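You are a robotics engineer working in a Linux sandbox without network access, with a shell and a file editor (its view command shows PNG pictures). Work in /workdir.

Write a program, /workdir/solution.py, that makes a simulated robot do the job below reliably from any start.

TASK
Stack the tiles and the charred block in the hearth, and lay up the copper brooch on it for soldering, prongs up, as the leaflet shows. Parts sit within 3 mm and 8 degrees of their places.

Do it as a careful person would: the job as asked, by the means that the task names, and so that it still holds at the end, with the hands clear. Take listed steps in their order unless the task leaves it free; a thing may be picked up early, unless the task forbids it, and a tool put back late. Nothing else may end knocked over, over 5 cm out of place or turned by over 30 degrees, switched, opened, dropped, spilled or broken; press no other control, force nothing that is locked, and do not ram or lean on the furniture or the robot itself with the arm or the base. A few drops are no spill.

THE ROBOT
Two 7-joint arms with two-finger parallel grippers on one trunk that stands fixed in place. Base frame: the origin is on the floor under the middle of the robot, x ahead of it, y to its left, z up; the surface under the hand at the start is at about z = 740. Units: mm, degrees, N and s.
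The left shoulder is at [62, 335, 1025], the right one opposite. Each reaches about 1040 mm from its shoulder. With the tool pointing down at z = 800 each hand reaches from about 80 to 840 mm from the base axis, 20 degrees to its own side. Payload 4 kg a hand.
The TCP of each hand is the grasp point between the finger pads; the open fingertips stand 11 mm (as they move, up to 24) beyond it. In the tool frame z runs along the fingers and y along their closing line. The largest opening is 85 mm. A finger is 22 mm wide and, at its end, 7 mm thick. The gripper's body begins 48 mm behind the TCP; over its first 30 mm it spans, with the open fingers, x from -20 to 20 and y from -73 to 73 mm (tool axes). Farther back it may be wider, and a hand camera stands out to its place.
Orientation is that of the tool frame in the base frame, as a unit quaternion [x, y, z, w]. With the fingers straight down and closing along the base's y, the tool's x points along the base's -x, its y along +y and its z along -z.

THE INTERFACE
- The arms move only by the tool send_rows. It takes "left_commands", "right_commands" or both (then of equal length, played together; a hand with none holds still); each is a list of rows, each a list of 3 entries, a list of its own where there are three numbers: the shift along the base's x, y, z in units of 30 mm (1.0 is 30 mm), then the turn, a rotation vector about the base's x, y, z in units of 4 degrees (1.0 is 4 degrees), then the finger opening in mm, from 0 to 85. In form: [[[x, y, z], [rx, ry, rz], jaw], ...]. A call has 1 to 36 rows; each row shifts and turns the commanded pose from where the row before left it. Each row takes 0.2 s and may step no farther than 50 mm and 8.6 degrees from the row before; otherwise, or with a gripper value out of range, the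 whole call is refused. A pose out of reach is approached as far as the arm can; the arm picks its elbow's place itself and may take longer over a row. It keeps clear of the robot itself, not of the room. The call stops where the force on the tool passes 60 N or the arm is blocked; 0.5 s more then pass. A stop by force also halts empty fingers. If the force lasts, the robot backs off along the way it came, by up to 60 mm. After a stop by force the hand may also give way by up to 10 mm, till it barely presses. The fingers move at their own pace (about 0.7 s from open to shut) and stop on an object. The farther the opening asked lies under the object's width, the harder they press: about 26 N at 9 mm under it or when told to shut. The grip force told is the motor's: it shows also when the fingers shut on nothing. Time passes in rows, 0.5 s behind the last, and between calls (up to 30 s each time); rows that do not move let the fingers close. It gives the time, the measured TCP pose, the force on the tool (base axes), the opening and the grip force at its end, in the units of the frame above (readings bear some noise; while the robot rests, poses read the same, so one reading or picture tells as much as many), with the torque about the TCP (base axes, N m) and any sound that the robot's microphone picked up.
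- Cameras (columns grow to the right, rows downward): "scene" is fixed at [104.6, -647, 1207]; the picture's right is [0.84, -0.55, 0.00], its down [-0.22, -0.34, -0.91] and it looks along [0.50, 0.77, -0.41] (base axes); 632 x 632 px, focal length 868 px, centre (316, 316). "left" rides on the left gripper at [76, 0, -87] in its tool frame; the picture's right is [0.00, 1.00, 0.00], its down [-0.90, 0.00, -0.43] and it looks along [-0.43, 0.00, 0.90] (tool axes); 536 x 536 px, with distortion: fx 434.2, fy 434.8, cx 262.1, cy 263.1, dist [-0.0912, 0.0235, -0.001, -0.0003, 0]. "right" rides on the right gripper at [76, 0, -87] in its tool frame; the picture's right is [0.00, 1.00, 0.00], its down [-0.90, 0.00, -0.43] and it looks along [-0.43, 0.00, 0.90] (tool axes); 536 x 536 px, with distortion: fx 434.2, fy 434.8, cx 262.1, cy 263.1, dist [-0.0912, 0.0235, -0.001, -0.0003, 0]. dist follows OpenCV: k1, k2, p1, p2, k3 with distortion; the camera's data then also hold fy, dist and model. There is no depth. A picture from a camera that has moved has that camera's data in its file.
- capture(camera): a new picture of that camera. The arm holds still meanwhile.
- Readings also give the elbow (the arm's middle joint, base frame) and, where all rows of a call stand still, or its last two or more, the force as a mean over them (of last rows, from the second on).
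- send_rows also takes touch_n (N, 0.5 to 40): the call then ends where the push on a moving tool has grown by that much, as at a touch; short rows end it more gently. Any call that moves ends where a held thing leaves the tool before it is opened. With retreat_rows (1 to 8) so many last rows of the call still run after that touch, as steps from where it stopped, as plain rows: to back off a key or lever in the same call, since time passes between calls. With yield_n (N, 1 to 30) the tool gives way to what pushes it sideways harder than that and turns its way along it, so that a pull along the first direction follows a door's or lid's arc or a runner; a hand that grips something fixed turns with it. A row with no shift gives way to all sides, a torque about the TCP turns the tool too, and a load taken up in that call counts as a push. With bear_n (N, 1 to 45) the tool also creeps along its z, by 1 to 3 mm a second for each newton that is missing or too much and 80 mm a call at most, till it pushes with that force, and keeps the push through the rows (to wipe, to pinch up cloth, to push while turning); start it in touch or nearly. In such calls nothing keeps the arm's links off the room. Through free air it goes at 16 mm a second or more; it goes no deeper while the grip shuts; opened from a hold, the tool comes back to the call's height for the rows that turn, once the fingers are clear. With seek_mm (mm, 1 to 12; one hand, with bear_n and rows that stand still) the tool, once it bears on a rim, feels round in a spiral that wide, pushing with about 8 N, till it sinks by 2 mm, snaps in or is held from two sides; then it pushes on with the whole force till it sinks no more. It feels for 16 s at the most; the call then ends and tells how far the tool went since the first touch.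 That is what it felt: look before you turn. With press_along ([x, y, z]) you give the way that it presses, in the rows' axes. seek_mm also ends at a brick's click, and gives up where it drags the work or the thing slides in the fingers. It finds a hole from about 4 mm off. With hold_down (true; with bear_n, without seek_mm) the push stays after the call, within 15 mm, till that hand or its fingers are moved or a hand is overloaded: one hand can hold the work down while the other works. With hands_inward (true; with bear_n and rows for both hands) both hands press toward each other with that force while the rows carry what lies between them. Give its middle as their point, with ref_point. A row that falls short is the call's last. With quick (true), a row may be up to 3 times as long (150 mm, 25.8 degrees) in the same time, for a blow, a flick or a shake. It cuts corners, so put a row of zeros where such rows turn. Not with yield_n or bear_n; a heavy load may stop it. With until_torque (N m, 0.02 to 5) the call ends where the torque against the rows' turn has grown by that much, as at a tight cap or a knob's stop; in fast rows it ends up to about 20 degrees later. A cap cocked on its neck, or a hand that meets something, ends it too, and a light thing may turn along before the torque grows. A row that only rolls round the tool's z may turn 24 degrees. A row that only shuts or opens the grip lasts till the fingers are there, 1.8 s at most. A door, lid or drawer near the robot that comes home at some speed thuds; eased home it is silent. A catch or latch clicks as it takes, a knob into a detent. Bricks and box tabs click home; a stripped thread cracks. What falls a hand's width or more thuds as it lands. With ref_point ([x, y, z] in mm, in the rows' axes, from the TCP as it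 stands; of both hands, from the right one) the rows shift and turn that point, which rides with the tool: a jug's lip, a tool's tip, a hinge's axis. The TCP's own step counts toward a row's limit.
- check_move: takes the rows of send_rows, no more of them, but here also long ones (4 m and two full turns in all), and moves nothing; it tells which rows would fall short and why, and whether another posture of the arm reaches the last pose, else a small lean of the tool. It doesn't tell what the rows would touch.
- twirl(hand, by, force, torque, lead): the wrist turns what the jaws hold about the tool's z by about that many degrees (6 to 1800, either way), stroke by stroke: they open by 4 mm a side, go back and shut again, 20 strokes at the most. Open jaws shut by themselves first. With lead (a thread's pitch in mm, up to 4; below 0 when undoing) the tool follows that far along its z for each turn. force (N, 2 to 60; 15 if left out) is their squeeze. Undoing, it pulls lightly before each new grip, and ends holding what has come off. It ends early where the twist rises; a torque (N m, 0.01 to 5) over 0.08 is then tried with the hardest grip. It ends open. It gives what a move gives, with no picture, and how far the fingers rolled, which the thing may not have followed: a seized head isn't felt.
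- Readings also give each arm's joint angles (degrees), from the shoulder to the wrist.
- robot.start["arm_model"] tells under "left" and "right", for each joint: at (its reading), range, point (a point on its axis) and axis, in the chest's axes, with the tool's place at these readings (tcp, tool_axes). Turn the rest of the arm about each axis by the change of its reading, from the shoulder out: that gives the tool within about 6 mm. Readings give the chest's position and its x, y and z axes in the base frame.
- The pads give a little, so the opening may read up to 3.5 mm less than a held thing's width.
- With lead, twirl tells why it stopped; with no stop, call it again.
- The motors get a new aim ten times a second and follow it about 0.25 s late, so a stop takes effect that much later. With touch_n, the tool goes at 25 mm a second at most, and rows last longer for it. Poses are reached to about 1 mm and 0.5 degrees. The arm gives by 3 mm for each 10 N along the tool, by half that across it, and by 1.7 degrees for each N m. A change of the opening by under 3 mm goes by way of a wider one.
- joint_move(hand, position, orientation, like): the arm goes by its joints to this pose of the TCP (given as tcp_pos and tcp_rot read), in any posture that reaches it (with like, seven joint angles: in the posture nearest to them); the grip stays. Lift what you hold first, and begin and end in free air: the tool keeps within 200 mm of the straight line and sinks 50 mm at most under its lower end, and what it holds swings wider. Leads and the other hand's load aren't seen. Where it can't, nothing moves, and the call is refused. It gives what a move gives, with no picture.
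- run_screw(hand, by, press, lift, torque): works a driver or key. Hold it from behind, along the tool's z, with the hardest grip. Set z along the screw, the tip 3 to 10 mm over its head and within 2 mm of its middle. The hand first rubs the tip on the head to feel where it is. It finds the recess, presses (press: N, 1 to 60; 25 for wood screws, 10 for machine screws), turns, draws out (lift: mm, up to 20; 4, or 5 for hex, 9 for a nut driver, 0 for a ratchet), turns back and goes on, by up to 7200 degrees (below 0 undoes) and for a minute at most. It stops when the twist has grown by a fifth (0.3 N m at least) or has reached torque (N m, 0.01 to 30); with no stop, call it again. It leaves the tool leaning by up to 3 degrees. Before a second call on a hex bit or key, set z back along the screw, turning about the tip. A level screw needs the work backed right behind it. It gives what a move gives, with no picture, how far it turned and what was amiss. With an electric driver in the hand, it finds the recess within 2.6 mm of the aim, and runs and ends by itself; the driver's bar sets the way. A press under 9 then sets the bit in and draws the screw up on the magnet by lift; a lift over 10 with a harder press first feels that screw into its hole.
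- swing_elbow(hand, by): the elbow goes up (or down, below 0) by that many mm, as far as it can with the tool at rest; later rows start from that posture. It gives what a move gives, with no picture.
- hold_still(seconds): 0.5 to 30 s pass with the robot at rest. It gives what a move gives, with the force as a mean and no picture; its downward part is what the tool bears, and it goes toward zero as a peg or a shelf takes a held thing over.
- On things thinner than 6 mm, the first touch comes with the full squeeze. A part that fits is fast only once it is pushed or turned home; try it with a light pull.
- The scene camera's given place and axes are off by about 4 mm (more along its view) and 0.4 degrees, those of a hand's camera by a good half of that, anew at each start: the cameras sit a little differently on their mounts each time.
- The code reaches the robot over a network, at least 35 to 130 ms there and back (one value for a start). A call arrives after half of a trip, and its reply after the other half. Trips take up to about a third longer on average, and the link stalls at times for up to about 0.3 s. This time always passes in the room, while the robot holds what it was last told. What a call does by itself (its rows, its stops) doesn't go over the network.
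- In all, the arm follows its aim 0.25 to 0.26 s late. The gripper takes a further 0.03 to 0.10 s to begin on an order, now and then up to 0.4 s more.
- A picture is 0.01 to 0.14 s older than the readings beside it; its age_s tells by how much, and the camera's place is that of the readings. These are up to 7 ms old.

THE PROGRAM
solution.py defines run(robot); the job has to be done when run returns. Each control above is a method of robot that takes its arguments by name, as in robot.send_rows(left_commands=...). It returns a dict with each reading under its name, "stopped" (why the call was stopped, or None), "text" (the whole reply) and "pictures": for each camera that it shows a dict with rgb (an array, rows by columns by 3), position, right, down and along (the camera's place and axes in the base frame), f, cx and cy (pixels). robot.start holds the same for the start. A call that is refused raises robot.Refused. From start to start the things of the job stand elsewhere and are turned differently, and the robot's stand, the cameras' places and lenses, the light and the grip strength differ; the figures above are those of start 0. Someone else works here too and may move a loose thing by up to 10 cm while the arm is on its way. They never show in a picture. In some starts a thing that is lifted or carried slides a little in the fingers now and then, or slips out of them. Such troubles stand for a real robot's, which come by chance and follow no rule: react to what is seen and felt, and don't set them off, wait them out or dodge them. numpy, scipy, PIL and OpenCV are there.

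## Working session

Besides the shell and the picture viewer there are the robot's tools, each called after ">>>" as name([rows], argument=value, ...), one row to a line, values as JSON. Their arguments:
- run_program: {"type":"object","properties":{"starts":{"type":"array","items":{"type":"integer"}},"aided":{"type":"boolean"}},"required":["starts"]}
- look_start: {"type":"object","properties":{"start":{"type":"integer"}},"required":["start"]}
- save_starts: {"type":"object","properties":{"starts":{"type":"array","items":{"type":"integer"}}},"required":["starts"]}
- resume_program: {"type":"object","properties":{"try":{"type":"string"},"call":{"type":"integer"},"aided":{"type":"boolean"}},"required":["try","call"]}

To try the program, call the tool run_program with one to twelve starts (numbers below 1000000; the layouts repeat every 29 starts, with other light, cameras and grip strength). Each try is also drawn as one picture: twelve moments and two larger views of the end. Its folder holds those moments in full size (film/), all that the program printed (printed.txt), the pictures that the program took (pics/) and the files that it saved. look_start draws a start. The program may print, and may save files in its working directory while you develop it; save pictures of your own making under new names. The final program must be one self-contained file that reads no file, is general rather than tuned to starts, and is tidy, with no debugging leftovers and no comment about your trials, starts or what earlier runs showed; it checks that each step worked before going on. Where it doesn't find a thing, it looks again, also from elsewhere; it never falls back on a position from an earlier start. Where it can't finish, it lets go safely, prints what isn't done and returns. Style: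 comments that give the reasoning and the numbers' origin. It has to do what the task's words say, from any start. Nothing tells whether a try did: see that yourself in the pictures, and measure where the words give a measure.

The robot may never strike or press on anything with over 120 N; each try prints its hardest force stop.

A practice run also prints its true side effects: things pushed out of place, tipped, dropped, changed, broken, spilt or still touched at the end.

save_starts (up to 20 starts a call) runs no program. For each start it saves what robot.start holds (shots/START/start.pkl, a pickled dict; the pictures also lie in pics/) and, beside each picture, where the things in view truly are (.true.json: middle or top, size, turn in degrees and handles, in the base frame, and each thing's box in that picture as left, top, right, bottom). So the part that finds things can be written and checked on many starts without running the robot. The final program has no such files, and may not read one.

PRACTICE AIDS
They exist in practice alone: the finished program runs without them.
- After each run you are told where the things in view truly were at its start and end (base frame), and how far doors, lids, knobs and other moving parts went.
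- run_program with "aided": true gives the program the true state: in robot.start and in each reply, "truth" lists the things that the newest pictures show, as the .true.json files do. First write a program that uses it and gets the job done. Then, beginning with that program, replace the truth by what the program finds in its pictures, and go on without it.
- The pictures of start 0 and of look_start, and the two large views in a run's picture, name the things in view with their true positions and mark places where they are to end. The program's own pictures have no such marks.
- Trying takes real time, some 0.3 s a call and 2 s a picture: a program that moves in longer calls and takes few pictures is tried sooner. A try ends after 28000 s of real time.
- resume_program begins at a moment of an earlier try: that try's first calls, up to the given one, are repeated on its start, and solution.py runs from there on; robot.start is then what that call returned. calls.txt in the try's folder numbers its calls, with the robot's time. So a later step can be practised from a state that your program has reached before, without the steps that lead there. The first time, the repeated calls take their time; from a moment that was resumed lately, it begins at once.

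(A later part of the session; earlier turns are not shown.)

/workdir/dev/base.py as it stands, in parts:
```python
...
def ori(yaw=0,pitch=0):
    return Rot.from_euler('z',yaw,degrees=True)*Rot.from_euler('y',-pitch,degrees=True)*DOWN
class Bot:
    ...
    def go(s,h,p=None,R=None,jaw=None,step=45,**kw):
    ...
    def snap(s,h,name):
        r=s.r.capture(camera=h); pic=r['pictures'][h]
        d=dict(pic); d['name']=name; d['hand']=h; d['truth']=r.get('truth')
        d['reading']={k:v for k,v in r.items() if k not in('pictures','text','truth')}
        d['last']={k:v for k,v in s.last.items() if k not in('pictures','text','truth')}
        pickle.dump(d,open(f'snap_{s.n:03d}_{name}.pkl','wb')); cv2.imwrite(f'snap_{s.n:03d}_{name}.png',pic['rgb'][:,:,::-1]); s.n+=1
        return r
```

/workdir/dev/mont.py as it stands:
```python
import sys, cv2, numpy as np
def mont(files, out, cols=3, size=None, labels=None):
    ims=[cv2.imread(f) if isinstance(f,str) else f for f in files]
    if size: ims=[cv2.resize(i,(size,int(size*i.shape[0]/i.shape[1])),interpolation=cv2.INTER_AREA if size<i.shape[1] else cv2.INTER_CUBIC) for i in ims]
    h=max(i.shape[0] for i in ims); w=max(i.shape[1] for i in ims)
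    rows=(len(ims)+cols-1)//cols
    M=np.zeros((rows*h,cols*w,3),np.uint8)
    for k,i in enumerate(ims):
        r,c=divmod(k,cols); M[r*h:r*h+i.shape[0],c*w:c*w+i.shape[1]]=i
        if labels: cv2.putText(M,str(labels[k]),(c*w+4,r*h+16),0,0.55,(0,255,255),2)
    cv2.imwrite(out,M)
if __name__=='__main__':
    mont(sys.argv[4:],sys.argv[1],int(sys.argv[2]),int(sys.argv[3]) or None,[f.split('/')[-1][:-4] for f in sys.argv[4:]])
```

View /workdir/view/a.png

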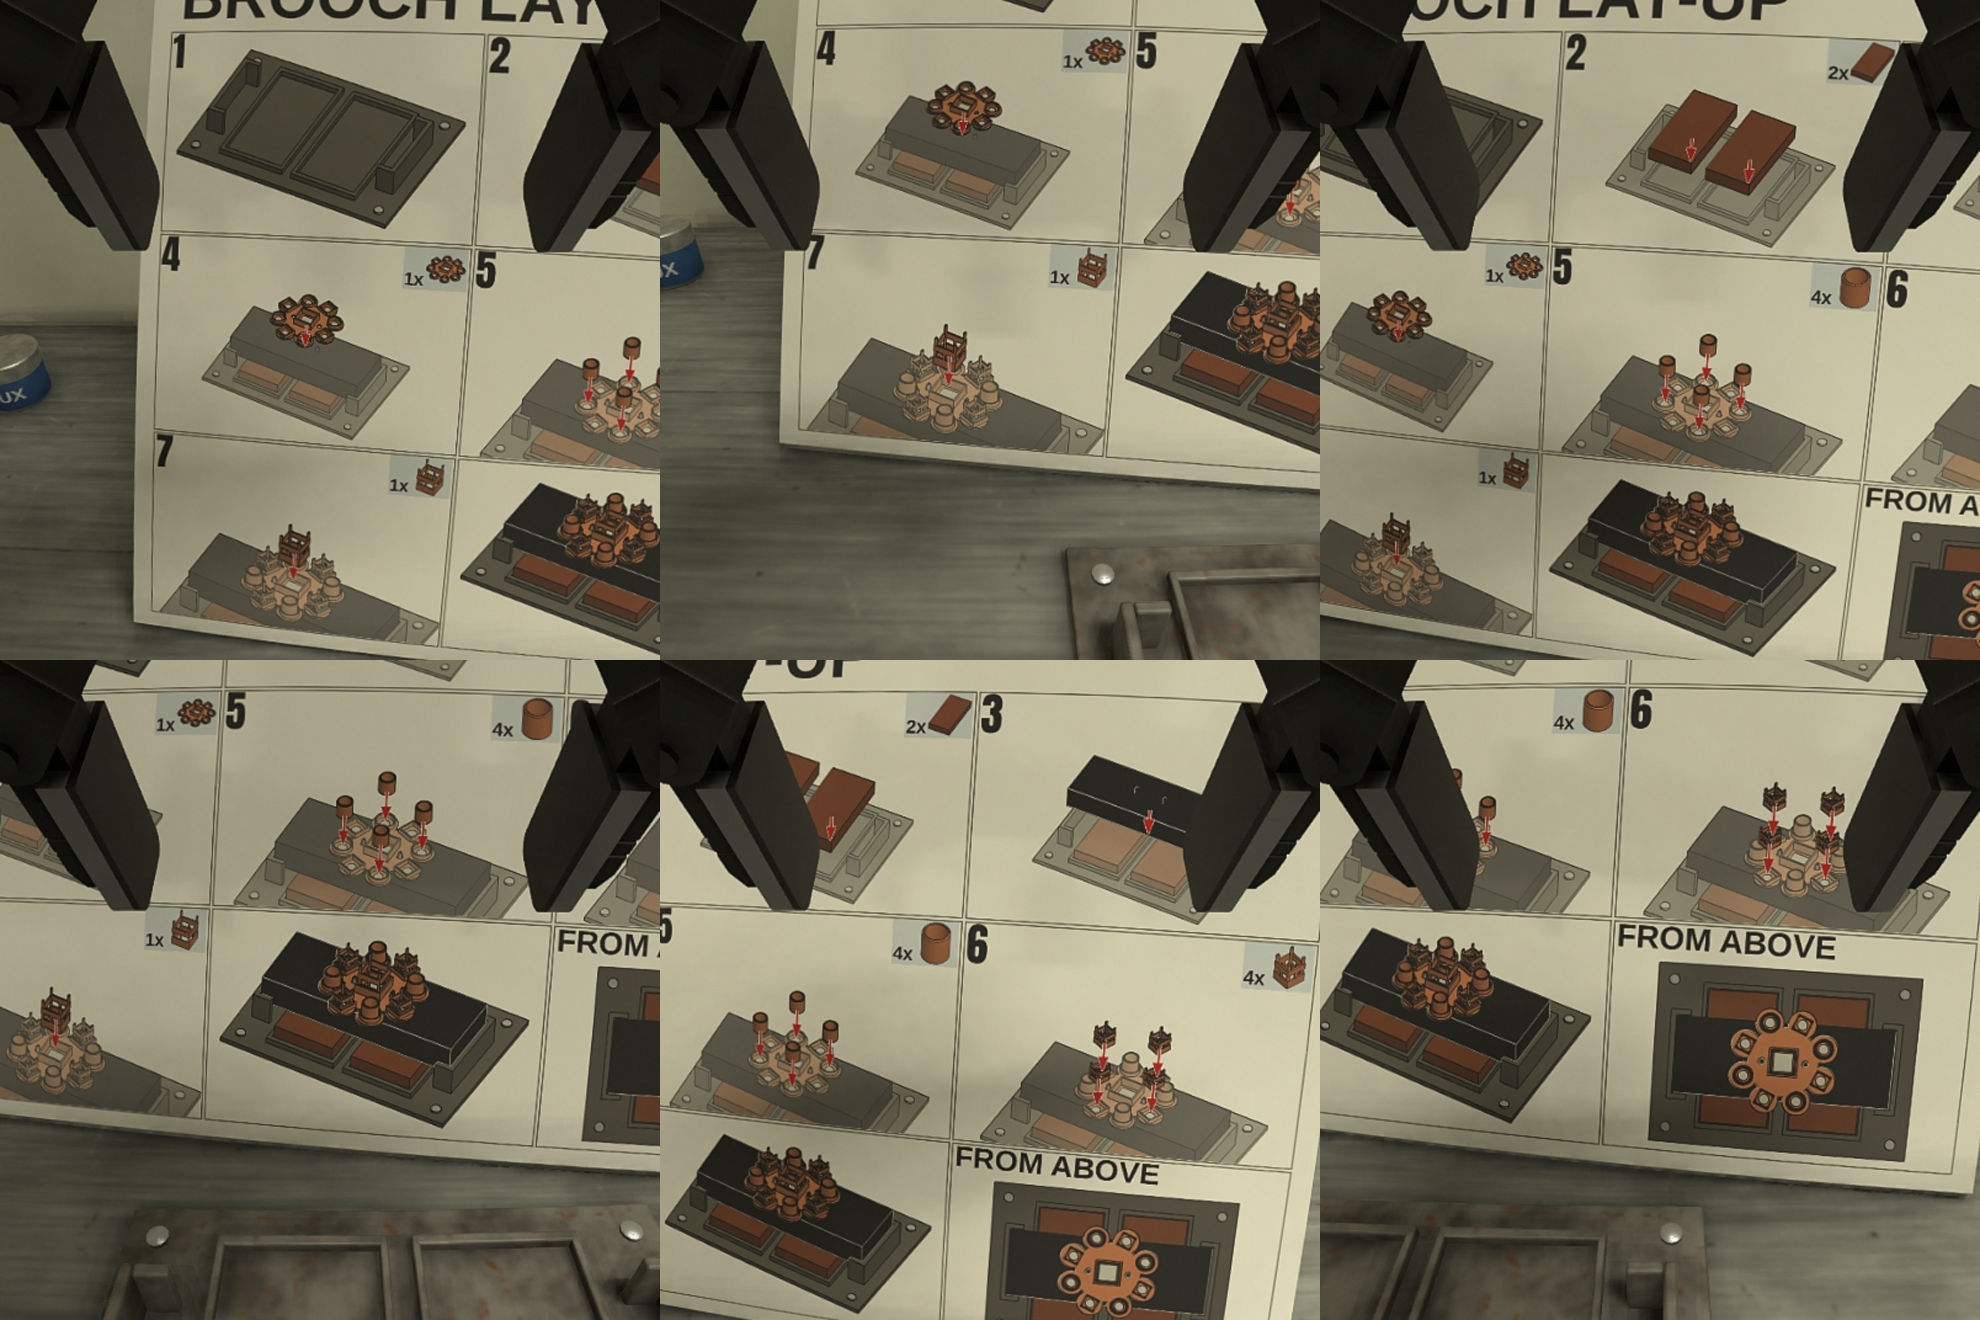

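View /workdir/view/b.png

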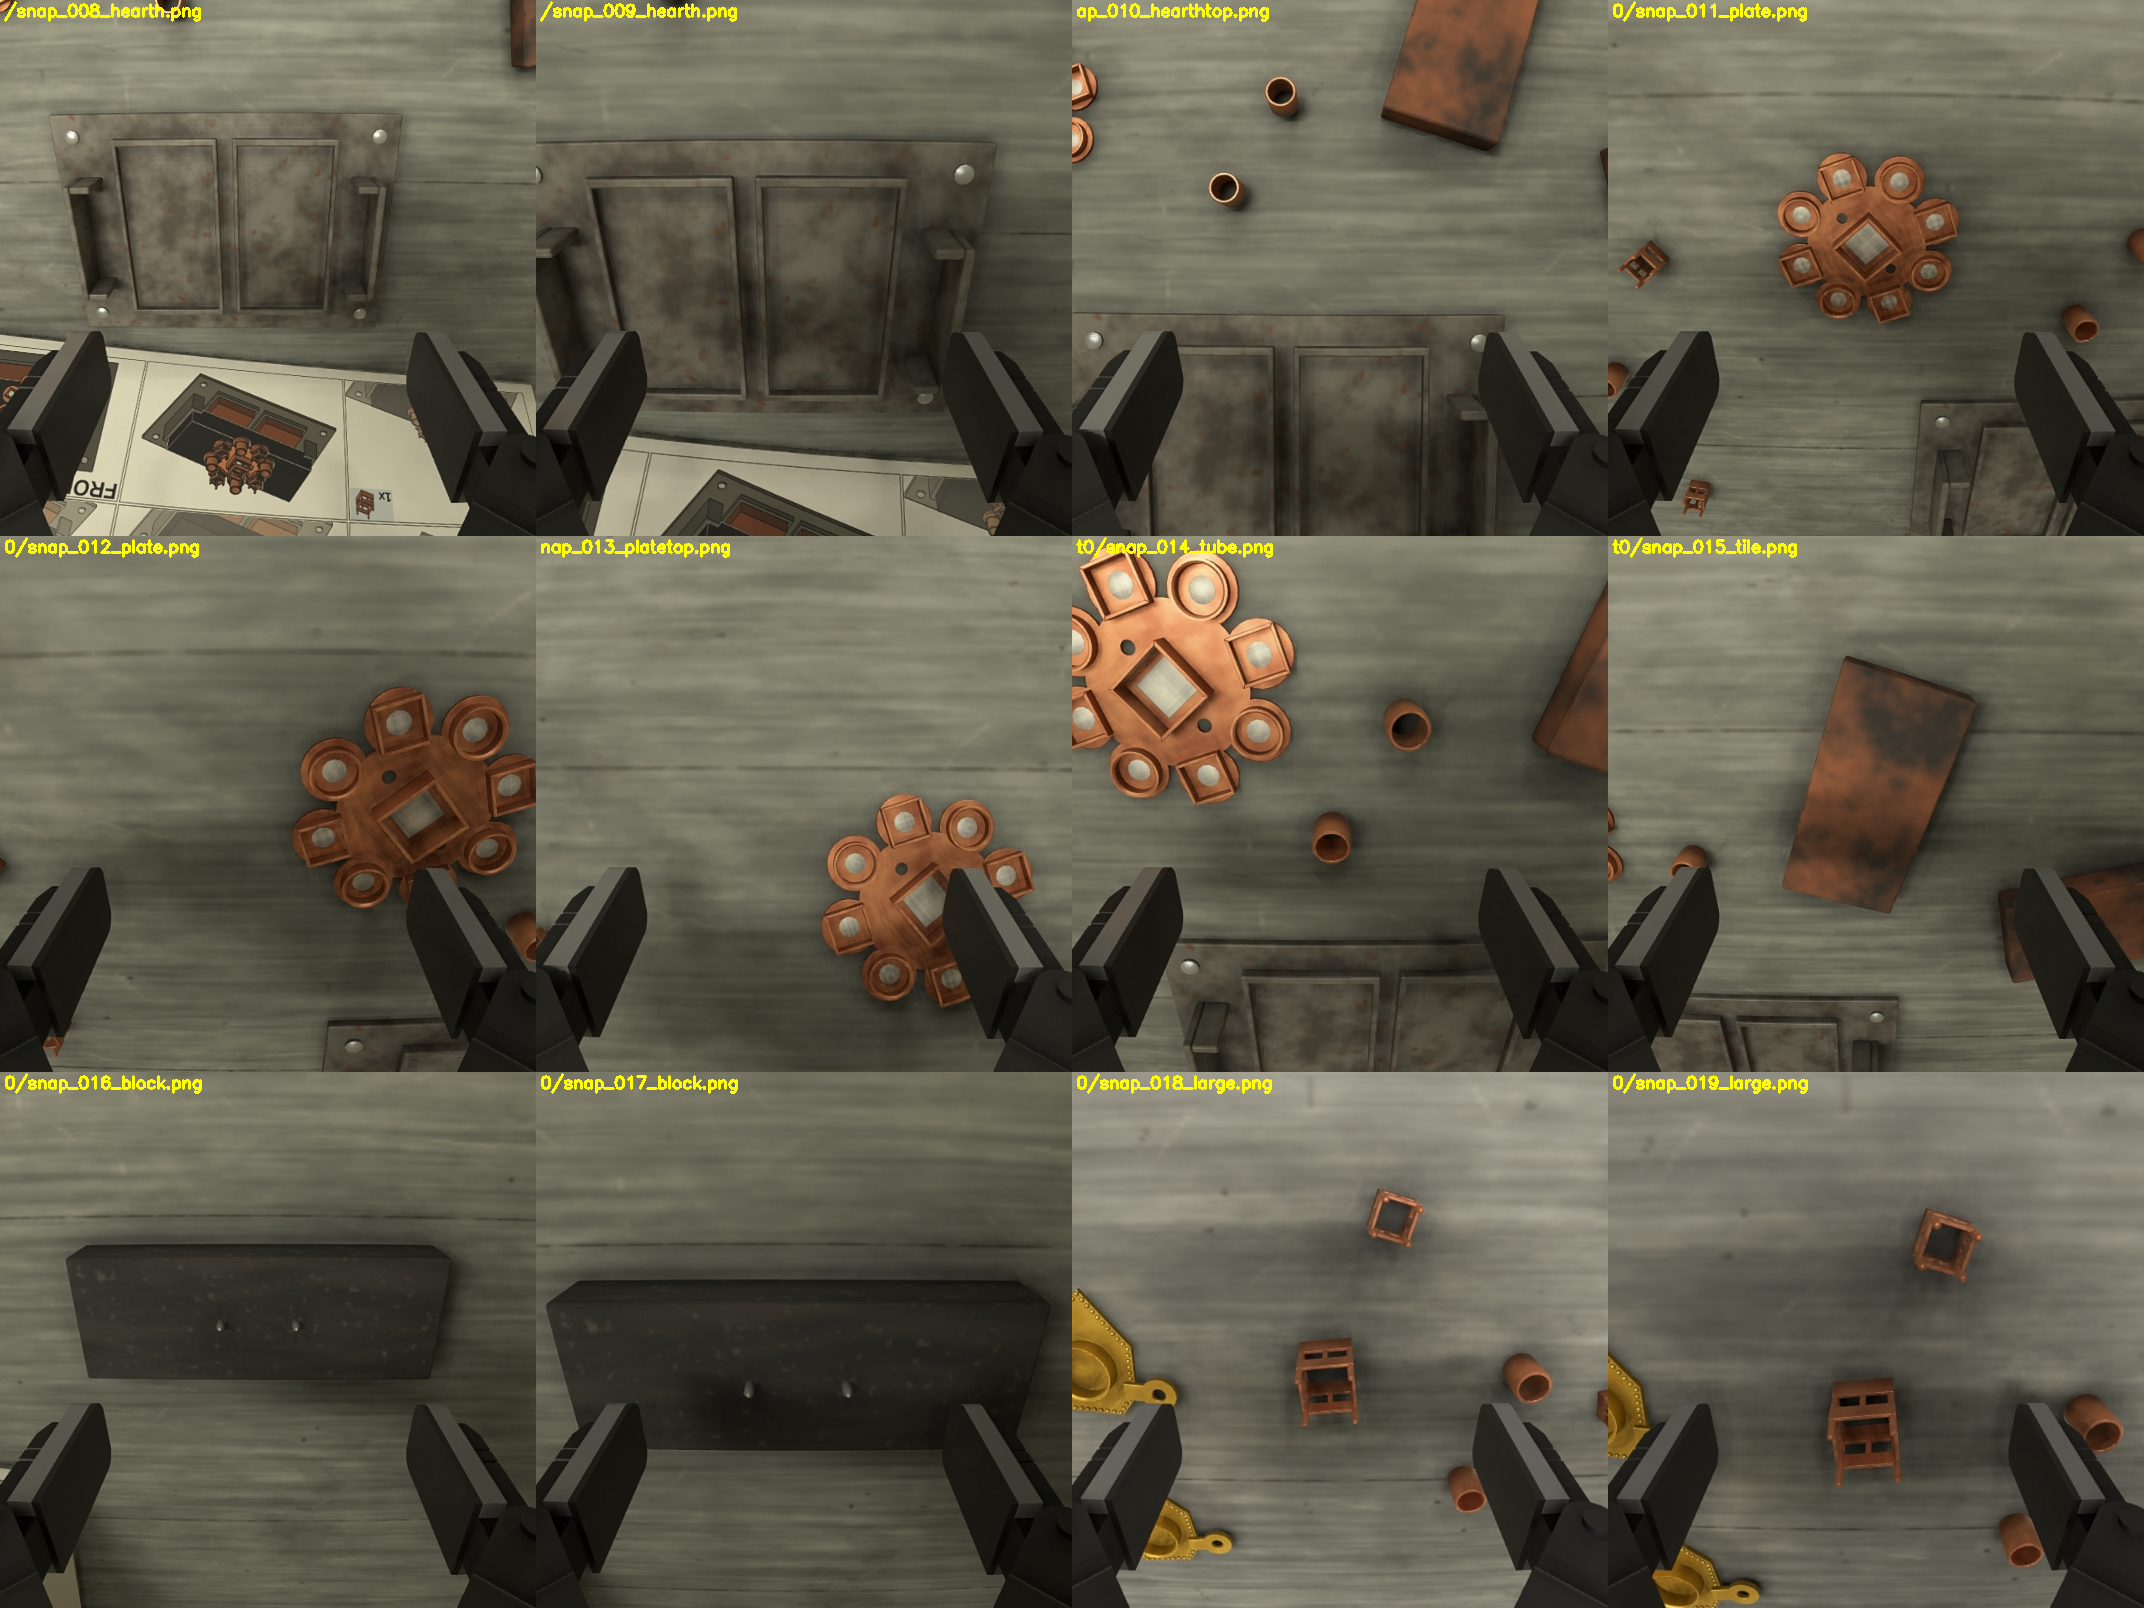

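```bash
cd /workdir; python3 - <<'E'
import pickle,glob,numpy as np
from scipy.spatial.transform import Rotation as Rot
np.set_printoptions(suppress=True,precision=3,linewidth=200)
def rel(p,r,h):
    R=Rot.from_quat(r[h+'_tcp_rot']).as_matrix(); t=np.array(r[h+'_tcp_pos'])
    C=np.c_[p['right'],p['down'],p['along']]
    return R.T@(p['position']-t), Rot.from_matrix(R.T@C).as_euler('xyz',degrees=True)
for i in range(0,8):
    d=pickle.load(open(f'shots/{i}/start.pkl','rb'))
    for h in('left','right'):
        p=d['pictures'][h]; print(i,h,*rel(p,d,h),p['f'],p['fy'],p['cx'],p['cy'],p['dist'])
for f in sorted(glob.glob('runs/003_start0/snap*.pkl'))[1:]:
    d=pickle.load(open(f,'rb')); print(d['name'],d['hand'],*rel(d,d['last'],d['hand']),d['reading'],d['age_s'])
E
cat runs/003_start0/calls.txt | head -8 | cut -c1-300
```

```text
0 left [ 75.5   0.9 -87.2] [-25.558  -0.031  90.021] 434.2 434.8 262.1 263.1 [-0.091  0.024 -0.001 -0.     0.   ]
0 right [ 75.4     0.049 -87.7  ] [-25.576  -0.005  89.956] 434.2 434.8 262.1 263.1 [-0.091  0.024 -0.001 -0.     0.   ]
1 left [ 76.1   0.7 -87.1] [-25.473  -0.031  89.94 ] 434.2 434.8 262.1 263.1 [-0.091  0.024 -0.001 -0.     0.   ]
1 right [ 77.026   0.6   -87.254] [-25.41   -0.004  89.943] 434.2 434.8 262.1 263.1 [-0.091  0.024 -0.001 -0.     0.   ]
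2 left [ 76.    0.9 -86.9] [-25.499  -0.063  90.029] 434.2 434.8 262.1 263.1 [-0.091  0.024 -0.001 -0.     0.   ]
2 right [ 75.3   0.3 -88.3] [-25.479  -0.016  90.016] 434.2 434.8 262.1 263.1 [-0.091  0.024 -0.001 -0.     0.   ]
3 left [ 75.026   0.2   -87.25 ] [-25.436   0.045  89.963] 434.2 434.8 262.1 263.1 [-0.091  0.024 -0.001 -0.     0.   ]
3 right [ 75.2   0.  -88. ] [-25.486   0.032  89.945] 434.2 434.8 262.1 263.1 [-0.091  0.024 -0.001 -0.     0.   ]
4 left [ 76.3  -0.1 -86.9] [-25.573  -0.075  90.044] 434.2 434.8 262.1 263.1 [-0.091  0.024 -0.001 -0.     0.   ]
4 right [ 75.925   0.148 -87.652] [-25.51   -0.005  89.995] 434.2 434.8 262.1 263.1 [-0.091  0.024 -0.001 -0.     0.   ]
5 left [ 76.1  -0.5 -87.1] [-25.43   -0.092  90.105] 434.2 434.8 262.1 263.1 [-0.091  0.024 -0.001 -0.     0.   ]
5 right [ 76.2    -0.252 -87.9  ] [-25.48   -0.056  90.027] 434.2 434.8 262.1 263.1 [-0.091  0.024 -0.001 -0.     0.   ]
6 left [ 76.027   0.274 -87.153] [-25.492  -0.03   89.896] 434.2 434.8 262.1 263.1 [-0.091  0.024 -0.001 -0.     0.   ]
6 right [ 75.7   0.4 -87.8] [-25.507  -0.007  89.987] 434.2 434.8 262.1 263.1 [-0.091  0.024 -0.001 -0.     0.   ]
7 left [ 76.2   0.9 -86.8] [-25.594  -0.08   90.057] 434.2 434.8 262.1 263.1 [-0.091  0.024 -0.001 -0.     0.   ]
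7 right [ 75.325   0.449 -88.251] [-25.505  -0.027  89.966] 434.2 434.8 262.1 263.1 [-0.091  0.024 -0.001 -0.     0.   ]
leaf left [ 75.542   0.953 -86.486] [-25.559   0.021  89.991] {'stopped': None, 'taken': ''} 0.027
leafhi left [ 75.734   0.928 -86.601] [-25.663   0.077  90.006] {'stopped': None, 'taken': ''} 0.033
leaflo left [ 75.591   0.956 -86.722] [-25.577  -0.031  89.98 ] {'stopped': None, 'taken': ''} 0.032
leafhi left [ 75.428   0.56  -86.55 ] [-25.579  -0.023  90.068] {'stopped': None, 'taken': ''} 0.048
leaflo left [ 75.499   0.335 -86.81 ] [-25.502  -0.092  89.995] {'stopped': None, 'taken': ''} 0.039
leafhi left [ 75.491   0.731 -87.048] [-25.522  -0.029  90.038] {'stopped': None, 'taken': ''} 0.05
leaflo left [ 75.488   0.372 -86.563] [-25.479   0.067  89.977] {'stopped': None, 'taken': ''} 0.026
hearth left [ 75.549   0.423 -86.898] [-25.516  -0.052  89.974] {'stopped': None, 'taken': ''} 0.05
hearth left [ 75.526   0.752 -87.155] [-25.561   0.053  90.049] {'stopped': None, 'taken': ''} 0.03
hearthtop left [ 75.369   0.407 -87.441] [-25.508   0.009  89.952] {'stopped': None, 'taken': ''} 0.027
plate left [ 75.624   0.227 -86.948] [-25.551  -0.074  90.085] {'stopped': None, 'taken': ''} 0.032
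plate left [ 75.402   0.646 -86.998] [-25.584  -0.022  90.004] {'stopped': None, 'taken': ''} 0.024
platetop left [ 75.287   0.693 -87.271] [-25.608  -0.011  90.055] {'stopped': None, 'taken': ''} 0.034
tube left [ 75.278   0.651 -87.054] [-25.562   0.045  90.049] {'stopped': None, 'taken': ''} 0.051
tile left [ 75.104   0.799 -87.201] [-25.44   -0.002  89.976] {'stopped': None, 'taken': ''} 0.034
block left [ 75.722   1.052 -86.852] [-25.622   0.114  90.023] {'stopped': None, 'taken': ''} 0.054
block left [ 75.174   0.574 -87.149] [-25.524  -0.061  90.026] {'stopped': None, 'taken': ''} 0.046
large right [ 74.976   0.05  -87.65 ] [-25.575   0.024  89.961] {'stopped': None, 'taken': ''} 0.035
large right [ 75.3   0.3 -87.8] [-25.499   0.004  90.016] {'stopped': None, 'taken': ''} 0.049
small right [ 75.622   0.302 -88.252] [-25.513   0.128  90.014] {'stopped': None, 'taken': ''} 0.046
small right [ 74.976   0.149 -87.85 ] [-25.568  -0.014  90.045] {'stopped': None, 'taken': ''} 0.036
jaw40 right [ 75.3    -0.101 -88.1  ] [-25.5    0.04  90.  ] {'stopped': None, 'taken': ''} 0.04
jaw20 right [ 75.301   0.075 -88.1  ] [-25.507  -0.075  90.   ] {'stopped': None, 'taken': ''} 0.032
jaw12 right [ 75.301   0.075 -88.1  ] [-25.5    -0.075  90.   ] {'stopped': None, 'taken': ''} 0.023
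jaw0 right [ 75.3    -0.101 -88.1  ] [-25.499   0.04   90.   ] {'stopped': None, 'taken': ''} 0.048
1 0.1 s capture
2 1.4 s send_rows
3 1.6 s capture
4 3.4 s send_rows
5 3.5 s capture
6 4.6 s send_rows
7 4.7 s capture
8 5.8 s send_rows
```

```bash
cd /workdir; cat dev/base.py > solution.py; cat >> solution.py <<'E'
def run(robot):
    b=Bot(robot)
    def look(h,tgt,yaw,dist,pitch=0,name='x',upd=None):
        R=ori(yaw,pitch); cam=np.array(tgt,float)-R.apply([-0.43,0,0.903])*dist
        p=cam-R.apply([76,0,-87])
        assert p[2]>785,p
        b.go(h,p,R); r=b.snap(h,name)
        if upd:
            c=[t['centre'] for t in r['truth'] if t['name']==upd]
            if c:
                c=min(c,key=lambda c:np.hypot(c[0]-tgt[0],c[1]-tgt[1])); tgt[0],tgt[1]=c[:2]
    H=[655,90,742]
    for yaw,d in ((0,300),(-25,240),(20,230),(60,280),(90,230),(130,260),(175,290),(90,330)):
        look('left',H,yaw,d,name='hearth')
    look('left',[655,130,742],90,170,name='hearth')
    look('left',[655,50,742],45,170,name='hearth')
    look('left',[655,90,742],0,230,30,name='hearth')
    b.go('left',[600,200,900],ori(30))
    B=[671,407,760]
    for yaw,d,pt in ((10,230,0),(60,190,0),(100,220,0),(160,200,0),(45,180,30)): look('left',B,yaw,d,pt,name='block',upd='pinned charred block')
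    T=[531,265,750]
    for yaw,d,pt in ((10,200,0),(80,180,0),(150,200,0),(45,180,25)): look('left',T,yaw,d,pt,name='tile',upd='clay hearth tile')
    b.go('left',[500,350,950],ori(30))
    b.go('right',[560,-100,950],ori(0))
    for yaw,d in ((0,300),(20,240),(-45,240),(-90,260),(-140,270)):
        look('right',H,yaw,d,name='hearth')
    P=[502,-55,745]
    for yaw,d,pt in ((-140,160,0),(-90,150,0),(-45,150,0),(0,150,0),(0,170,-25),(0,150,25),(-60,170,35)): look('right',P,yaw,d,pt,name='plate',upd='brooch back plate')
    S=[591,-147,749]
    for yaw,d,pt in ((-100,145,0),(-45,145,0),(0,145,0),(0,160,-25),(10,150,30),(-60,170,40)): look('right',S,yaw,d,pt,name='small',upd='small prong setting')
    S=[574,-258,753]
    for yaw,d,pt in ((-100,140,0),(-45,140,0),(0,140,0),(0,160,-25),(5,150,30),(-40,170,40)): look('right',S,yaw,d,pt,name='large',upd='large prong setting')
    b.go('right',[500,-250,950],ori(0))
    print(robot.check_move(right_commands=[[[14,0,-6],[0,0,0],85],[[0,0,0],[0,0,25],85],[[-10,0,0],[0,0,0],85]]))
    print(robot.check_move(right_commands=[[[1,0,-1],[0,0,0],85]]))
E
```

```text
(no output)
```

>>> run_program(starts=[0], aided=true)

```text
start 0: the program ran to its end; ended at 101 s after 94 calls; force stops 0; side effects: none; picture: runs/004_start0/film.png
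truly, at the start (base frame, mm): clay hearth tile middle [466.0, 149.0, 747.0], turned 73.0 degrees; clay hearth tile middle [531.0, 265.0, 747.0], turned -166.0 degrees; pinned charred block middle [671.0, 407.0, 755.0], turned 90.0 degrees; brooch back plate middle [502.0, -55.0, 745.0], turned 42.0 degrees; round tube setting middle [539.0, 46.0, 747.0], turned -105.0 degrees; small prong setting middle [521.0, -238.0, 749.0], turned 74.0 degrees; round tube setting middle [629.0, -202.0, 747.0], turned 156.0 degrees; small prong setting middle [668.0, -159.0, 749.0], turned 79.0 degrees; round tube setting middle [499.0, 69.0, 747.0], turned -129.0 degrees; small prong setting middle [509.0, -154.0, 749.0], turned -142.0 degrees; round tube setting middle [576.0, -188.0, 747.0], turned -136.0 degrees; small prong setting middle [591.0, -147.0, 749.0], turned 103.0 degrees; large prong setting middle [574.0, -258.0, 753.0], turned 95.0 degrees; link plate middle [570.0, -345.0, 744.0], turned -96.0 degrees; link plate middle [655.0, -336.0, 744.0], turned -85.0 degrees; long pendant plate middle [612.0, -434.0, 745.0], turned -86.0 degrees
truly, at the end (base frame, mm): clay hearth tile middle [466.0, 149.0, 747.0], turned 73.0 degrees; clay hearth tile middle [531.0, 265.0, 747.0], turned -166.0 degrees; pinned charred block middle [671.0, 407.0, 755.0], turned 90.0 degrees; brooch back plate middle [502.0, -55.0, 745.0], turned 42.0 degrees; round tube setting middle [539.0, 46.0, 747.0], turned -105.0 degrees; small prong setting middle [521.0, -238.0, 749.0], turned 74.0 degrees; round tube setting middle [629.0, -202.0, 747.0], turned 156.0 degrees; small prong setting middle [668.0, -159.0, 749.0], turned 79.0 degrees; round tube setting middle [499.0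, 69.0, 747.0], turned -129.0 degrees; small prong setting middle [509.0, -154.0, 749.0], turned -142.0 degrees; round tube setting middle [576.0, -188.0, 747.0], turned -136.0 degrees; small prong setting middle [591.0, -147.0, 749.0], turned 103.0 degrees; large prong setting middle [574.0, -258.0, 753.0], turned 95.0 degrees; link plate middle [570.0, -345.0, 744.0], turned -96.0 degrees; link plate middle [655.0, -336.0, 744.0], turned -85.0 degrees; long pendant plate middle [612.0, -434.0, 745.0], turned -86.0 degrees
0.0, 751.0]}], 'pictures': {}}
{'stopped': None, 'text': 'every row is in reach', 'every row is in reach': '', 'truth': [{'name': 'clay hearth tile', 'centre': [466.0, 149.0, 747.0], 'size': [50.0, 100.0, 15.0], 'yaw': 73.0, 'tilt': 0, 'foot_top_z': [740.0, 755.0]}, {'name': 'clay hearth tile', 'centre': [531.0, 265.0, 747.0], 'size': [50.0, 100.0, 15.0], 'yaw': -166.0, 'tilt': 0, 'foot_top_z': [740.0, 755.0]}, {'name': 'pinned charred block', 'centre': [671.0, 407.0, 755.0], 'size': [160.0, 58.0, 31.0], 'yaw': 90.0, 'tilt': 0, 'foot_top_z': [740.0, 771.0]}, {'name': 'brooch back plate', 'centre': [502.0, -55.0, 745.0], 'size': [78.0, 78.0, 10.0], 'yaw': 42.0, 'tilt': 0, 'foot_top_z': [740.0, 750.0]}, {'name': 'round tube setting', 'centre': [539.0, 46.0, 747.0], 'size': [13.0, 13.0, 14.0], 'yaw': -105.0, 'tilt': 0, 'foot_top_z': [740.0, 754.0]}, {'name': 'small prong setting', 'centre': [521.0, -238.0, 749.0], 'size': [12.0, 12.0, 17.0], 'yaw': 74.0, 'tilt': 0, 'foot_top_z': [740.0, 757.0]}, {'name': 'round tube setting', 'centre': [629.0, -202.0, 747.0], 'size': [13.0, 13.0, 14.0], 'yaw': 156.0, 'tilt': 0, 'foot_top_z': [740.0, 754.0]}, {'name': 'small prong setting', 'centre': [668.0, -159.0, 749.0], 'size': [12.0, 12.0, 17.0], 'yaw': 79.0, 'tilt':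 0, 'foot_top_z': [740.0, 757.0]}, {'name': 'round tube setting', 'centre': [499.0, 69.0, 747.0], 'size': [13.0, 13.0, 14.0], 'yaw': -129.0, 'tilt': 0, 'foot_top_z': [740.0, 754.0]}, {'name': 'small prong setting', 'centre': [509.0, -154.0, 749.0], 'size': [12.0, 12.0, 17.0], 'yaw': -142.0, 'tilt': 0, 'foot_top_z': [740.0, 757.0]}, {'name': 'round tube setting', 'centre': [576.0, -188.0, 747.0], 'size': [13.0, 13.0, 14.0], 'yaw': -136.0, 'tilt': 0, 'foot_top_z': [740.0, 754.0]}, {'name': 'small prong setting', 'centre': [591.0, -147.0, 749.0], 'size': [12.0, 12.0, 17.0], 'yaw': 103.0, 'tilt': 0, 'foot_top_z': [740.0, 757.0]}, {'name': 'large prong setting', 'centre': [574.0, -258.0, 753.0], 'size': [18.0, 18.0, 26.0], 'yaw': 95.0, 'tilt': 0, 'foot_top_z': [740.0, 766.0]}, {'name': 'link plate', 'centre': [570.0, -345.0, 744.0], 'size': [66.0, 50.0, 8.0], 'yaw': -96.0, 'tilt': 0, 'foot_top_z': [740.0, 748.0]}, {'name': 'link plate', 'centre': [655.0, -336.0, 744.0], 'size': [66.0, 50.0, 8.0], 'yaw': -85.0, 'tilt': 0, 'foot_top_z': [740.0, 748.0]}, {'name': 'long pendant plate', 'centre': [612.0, -434.0, 745.0], 'size': [66.0, 86.0, 11.0], 'yaw': -86.0, 'tilt': 0, 'foot_top_z': [740.0, 751.0]}], 'pictures': {}}
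```

```bash
cd /workdir; R=runs/004_start0; grep -o "^{'stopped.\{0,900\}" $R/printed.txt | sed "s/'truth.*//" ; grep " go " $R/printed.txt | sed 's/F \[.*J/J/' | awk 'NR%2==0' | cut -c1-170; python3 - <<'E'
import sys,glob,cv2; sys.path.insert(0,'dev')
from mont import mont
f=sorted(glob.glob('runs/004_start0/snap*.png'))
print([x[21:-4] for x in f])
g=[x for x in f if 'plate' in x]
ims=[cv2.imread(x)[100:430,100:430] for x in [g[1],g[4],g[5],g[6]]]
h=[cv2.imread(x)[185:345,185:345] for x in f if 'small' in x or 'large' in x]
mont(ims,'view/a.png',2,800)
mont(h,'view/b.png',6,330)
E
```

```text
{'stopped': None, 'text': 'right hand would fall short: row 1, 2, 3 (row 1: joint 4 at its end (1 is at the shoulder); short by 149.0 mm and 0.0 degrees; another posture of the arm reaches the last pose)', 'right hand would fall short': 'row 1, 2, 3 (row 1: joint 4 at its end (1 is at the shoulder); short by 149.0 mm and 0.0 degrees; another posture of the arm reaches the last pose)', 
{'stopped': None, 'text': 'every row is in reach', 'every row is in reach': '', 
left go [630.3 101.5 871.7] err [-0.5  0.1 -0.6] [-0.11  0.02 -0.18] None J [11.7, 52.1, -22.9, 61.1, 19.0, 70.2, 172.3] t 3.7 []
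left go [632.8  51.5 907.8] err [ 0.5  0.7 -2. ] [0.  0.  0.1] None J [24.5, 51.9, -3.1, 50.9, 2.5, 77.3, 92.9] t 7.9 []
left go [678.   62.6 889.8] err [-0.6  0.  -0.7] [-0.1   0.05 -0.16] None J [26.2, 59.1, 9.9, 38.8, -8.6, 82.6, 30.3] t 11.5 []
left go [655.   24.1 953. ] err [ 0.1 -1.2  0. ] [-0.   -0.49  0.16] None J [28.9, 56.9, 6.4, 31.7, -5.2, 91.2, 64.3] t 16.1 []
left go [657.1  52.1 808.5] err [ 0.   1.1 -0.6] [ 0.26 -0.02 -0.44] None J [23.4, 60.6, -4.1, 50.8, 4.1, 68.7, 108.6] t 19.5 []
left go [600. 200. 900.] err [ 1.5  0.1 -0.7] [ 0.02  0.36 -0.45] None J [8.3, 41.2, -9.3, 74.4, 6.7, 65.1, 132.2] t 23.4 []
left go [668.2 402.1 844.6] err [-0.4 -0.2  0.2] [0.3  0.17 0.26] None J [-7.5, 51.3, -1.7, 63.8, 1.9, 65.0, 125.4] t 26.9 []
left go [680.4 403.6 853.6] err [-0.1  0.3 -0.6] [-0.07  0.25  0.08] None J [1.9, 53.4, 20.6, 59.9, -17.5, 69.8, 36.9] t 30.7 []
left go [521.2 263.3 843.6] err [ 0.3  0.2 -1.1] [0.  0.  0.1] None J [-6.2, 37.1, -21.8, 98.6, 17.6, 47.8, 146.4] t 36.3 []
left go [539.7 260.  843.6] err [-1.3  0.7  0.3] [ 0.06  0.22 -0.02] None J [19.2, 37.0, 17.3, 95.8, -13.7, 49.5, 33.8] t 41.2 []
left go [500. 350. 950.] err [ 0.4 -0.8 -0.9] [0.   0.   0.49] None J [-28.8, 28.5, -38.9, 94.8, 19.5, 63.6, 134.0] t 47.2 []
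right go [602.   90.  925.9] err [ 1.3  0.5 -1.3] [-0.11  0.11  0.  ] None J [29.5, 68.0, -55.2, 23.4, 50.2, 97.8, 131.2] t 51.5 []
right go [635.8 109.2 871.7] err [-2.8 -1.7 -0.4] [ 0.29 -0.49 -0.28] None J [37.0, 78.0, -48.3, 1.9, 48.1, 100.3, 96.3] t 56.0 []
right go [685.7 115.8 898.8] err [-49.9  -9.1 -25.7] [-0.17 -1.01 87.12] None J [37.0, 78.0, -47.9, 1.1, 47.7, 100.3, 89.2] t 57.8 []
right go [502.  -66.5 793.4] err [-0.1  1.   0.8] [-0.08  0.24 -0.08] None J [5.7, 53.7, -45.1, 89.6, 43.6, 55.8, 25.2] t 63.7 []
right go [513.5 -55.  793.4] err [ 0.3 -0.8 -0.2] [-0.23  0.23  0.23] None J [0.6, 63.2, -61.8, 85.8, 58.4, 67.4, 107.3] t 68.0 []
right go [491.9 -55.  793.8] err [ 0.4 -0.9  0. ] [-0.11  0.04 -0.02] None J [14.6, 47.2, -41.4, 112.7, 86.1, 44.8, 65.0] t 71.6 []
right go [ 588.6 -160.4  792.9] err [1.2 0.1 0.2] [ 0.4  -0.12  0.1 ] None J [-3.3, 55.6, -40.2, 80.6, 38.6, 57.6, 35.0] t 76.0 []
right go [ 604.6 -147.   792.9] err [-0.4  0.4  0.4] [0.11 0.11 0.11] None J [-8.1, 65.6, -60.1, 75.4, 56.8, 70.4, 125.4] t 79.8 []
right go [ 577.  -149.5  796.7] err [ 0.2 -0.4  1. ] [ 0.23 -0.01 -0.2 ] None J [-8.4, 50.2, -46.7, 115.2, 105.1, 38.0, 76.8] t 83.9 []
right go [ 571.3 -273.6  792.4] err [ 0.  -0.4 -0.7] [-0.25 -0.06  0.34] None J [-21.6, 56.4, -51.0, 90.0, 49.6, 58.5, 35.9] t 88.6 []
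right go [ 589.8 -258.   792.4] err [ 0.8 -0.2 -0.2] [-0.11 -0.11 -0.11] None J [-24.4, 67.6, -68.9, 85.0, 64.8, 72.6, 127.4] t 92.4 []
right go [ 559.8 -259.2  800.7] err [1.1 0.4 0.2] [-0.07  0.17  0.09] None J [-29.6, 54.6, -59.7, 123.1, 110.5, 45.9, 81.0] t 96.2 []
right go [ 500. -250.  950.] err [ 1.   1.2 -0.1] [ 0.34 -0.11  0.11] None J [-32.3, 57.0, -90.7, 92.9, 56.9, 88.7, 119.6] t 100.6 []
['000_hearth', '001_hearth', '002_hearth', '003_hearth', '004_hearth', '005_hearth', '006_hearth', '007_hearth', '008_hearth', '009_hearth', '010_hearth', '011_block', '012_block', '013_block', '014_block', '015_block', '016_tile', '017_tile', '018_tile', '019_tile', '020_hearth', '021_hearth', '022_hearth', '023_hearth', '024_hearth', '025_plate', '026_plate', '027_plate', '028_plate', '029_plate', '030_plate', '031_plate', '032_small', '033_small', '034_small', '035_small', '036_small', '037_small', '038_large', '039_large', '040_large', '041_large', '042_large', '043_large']
```

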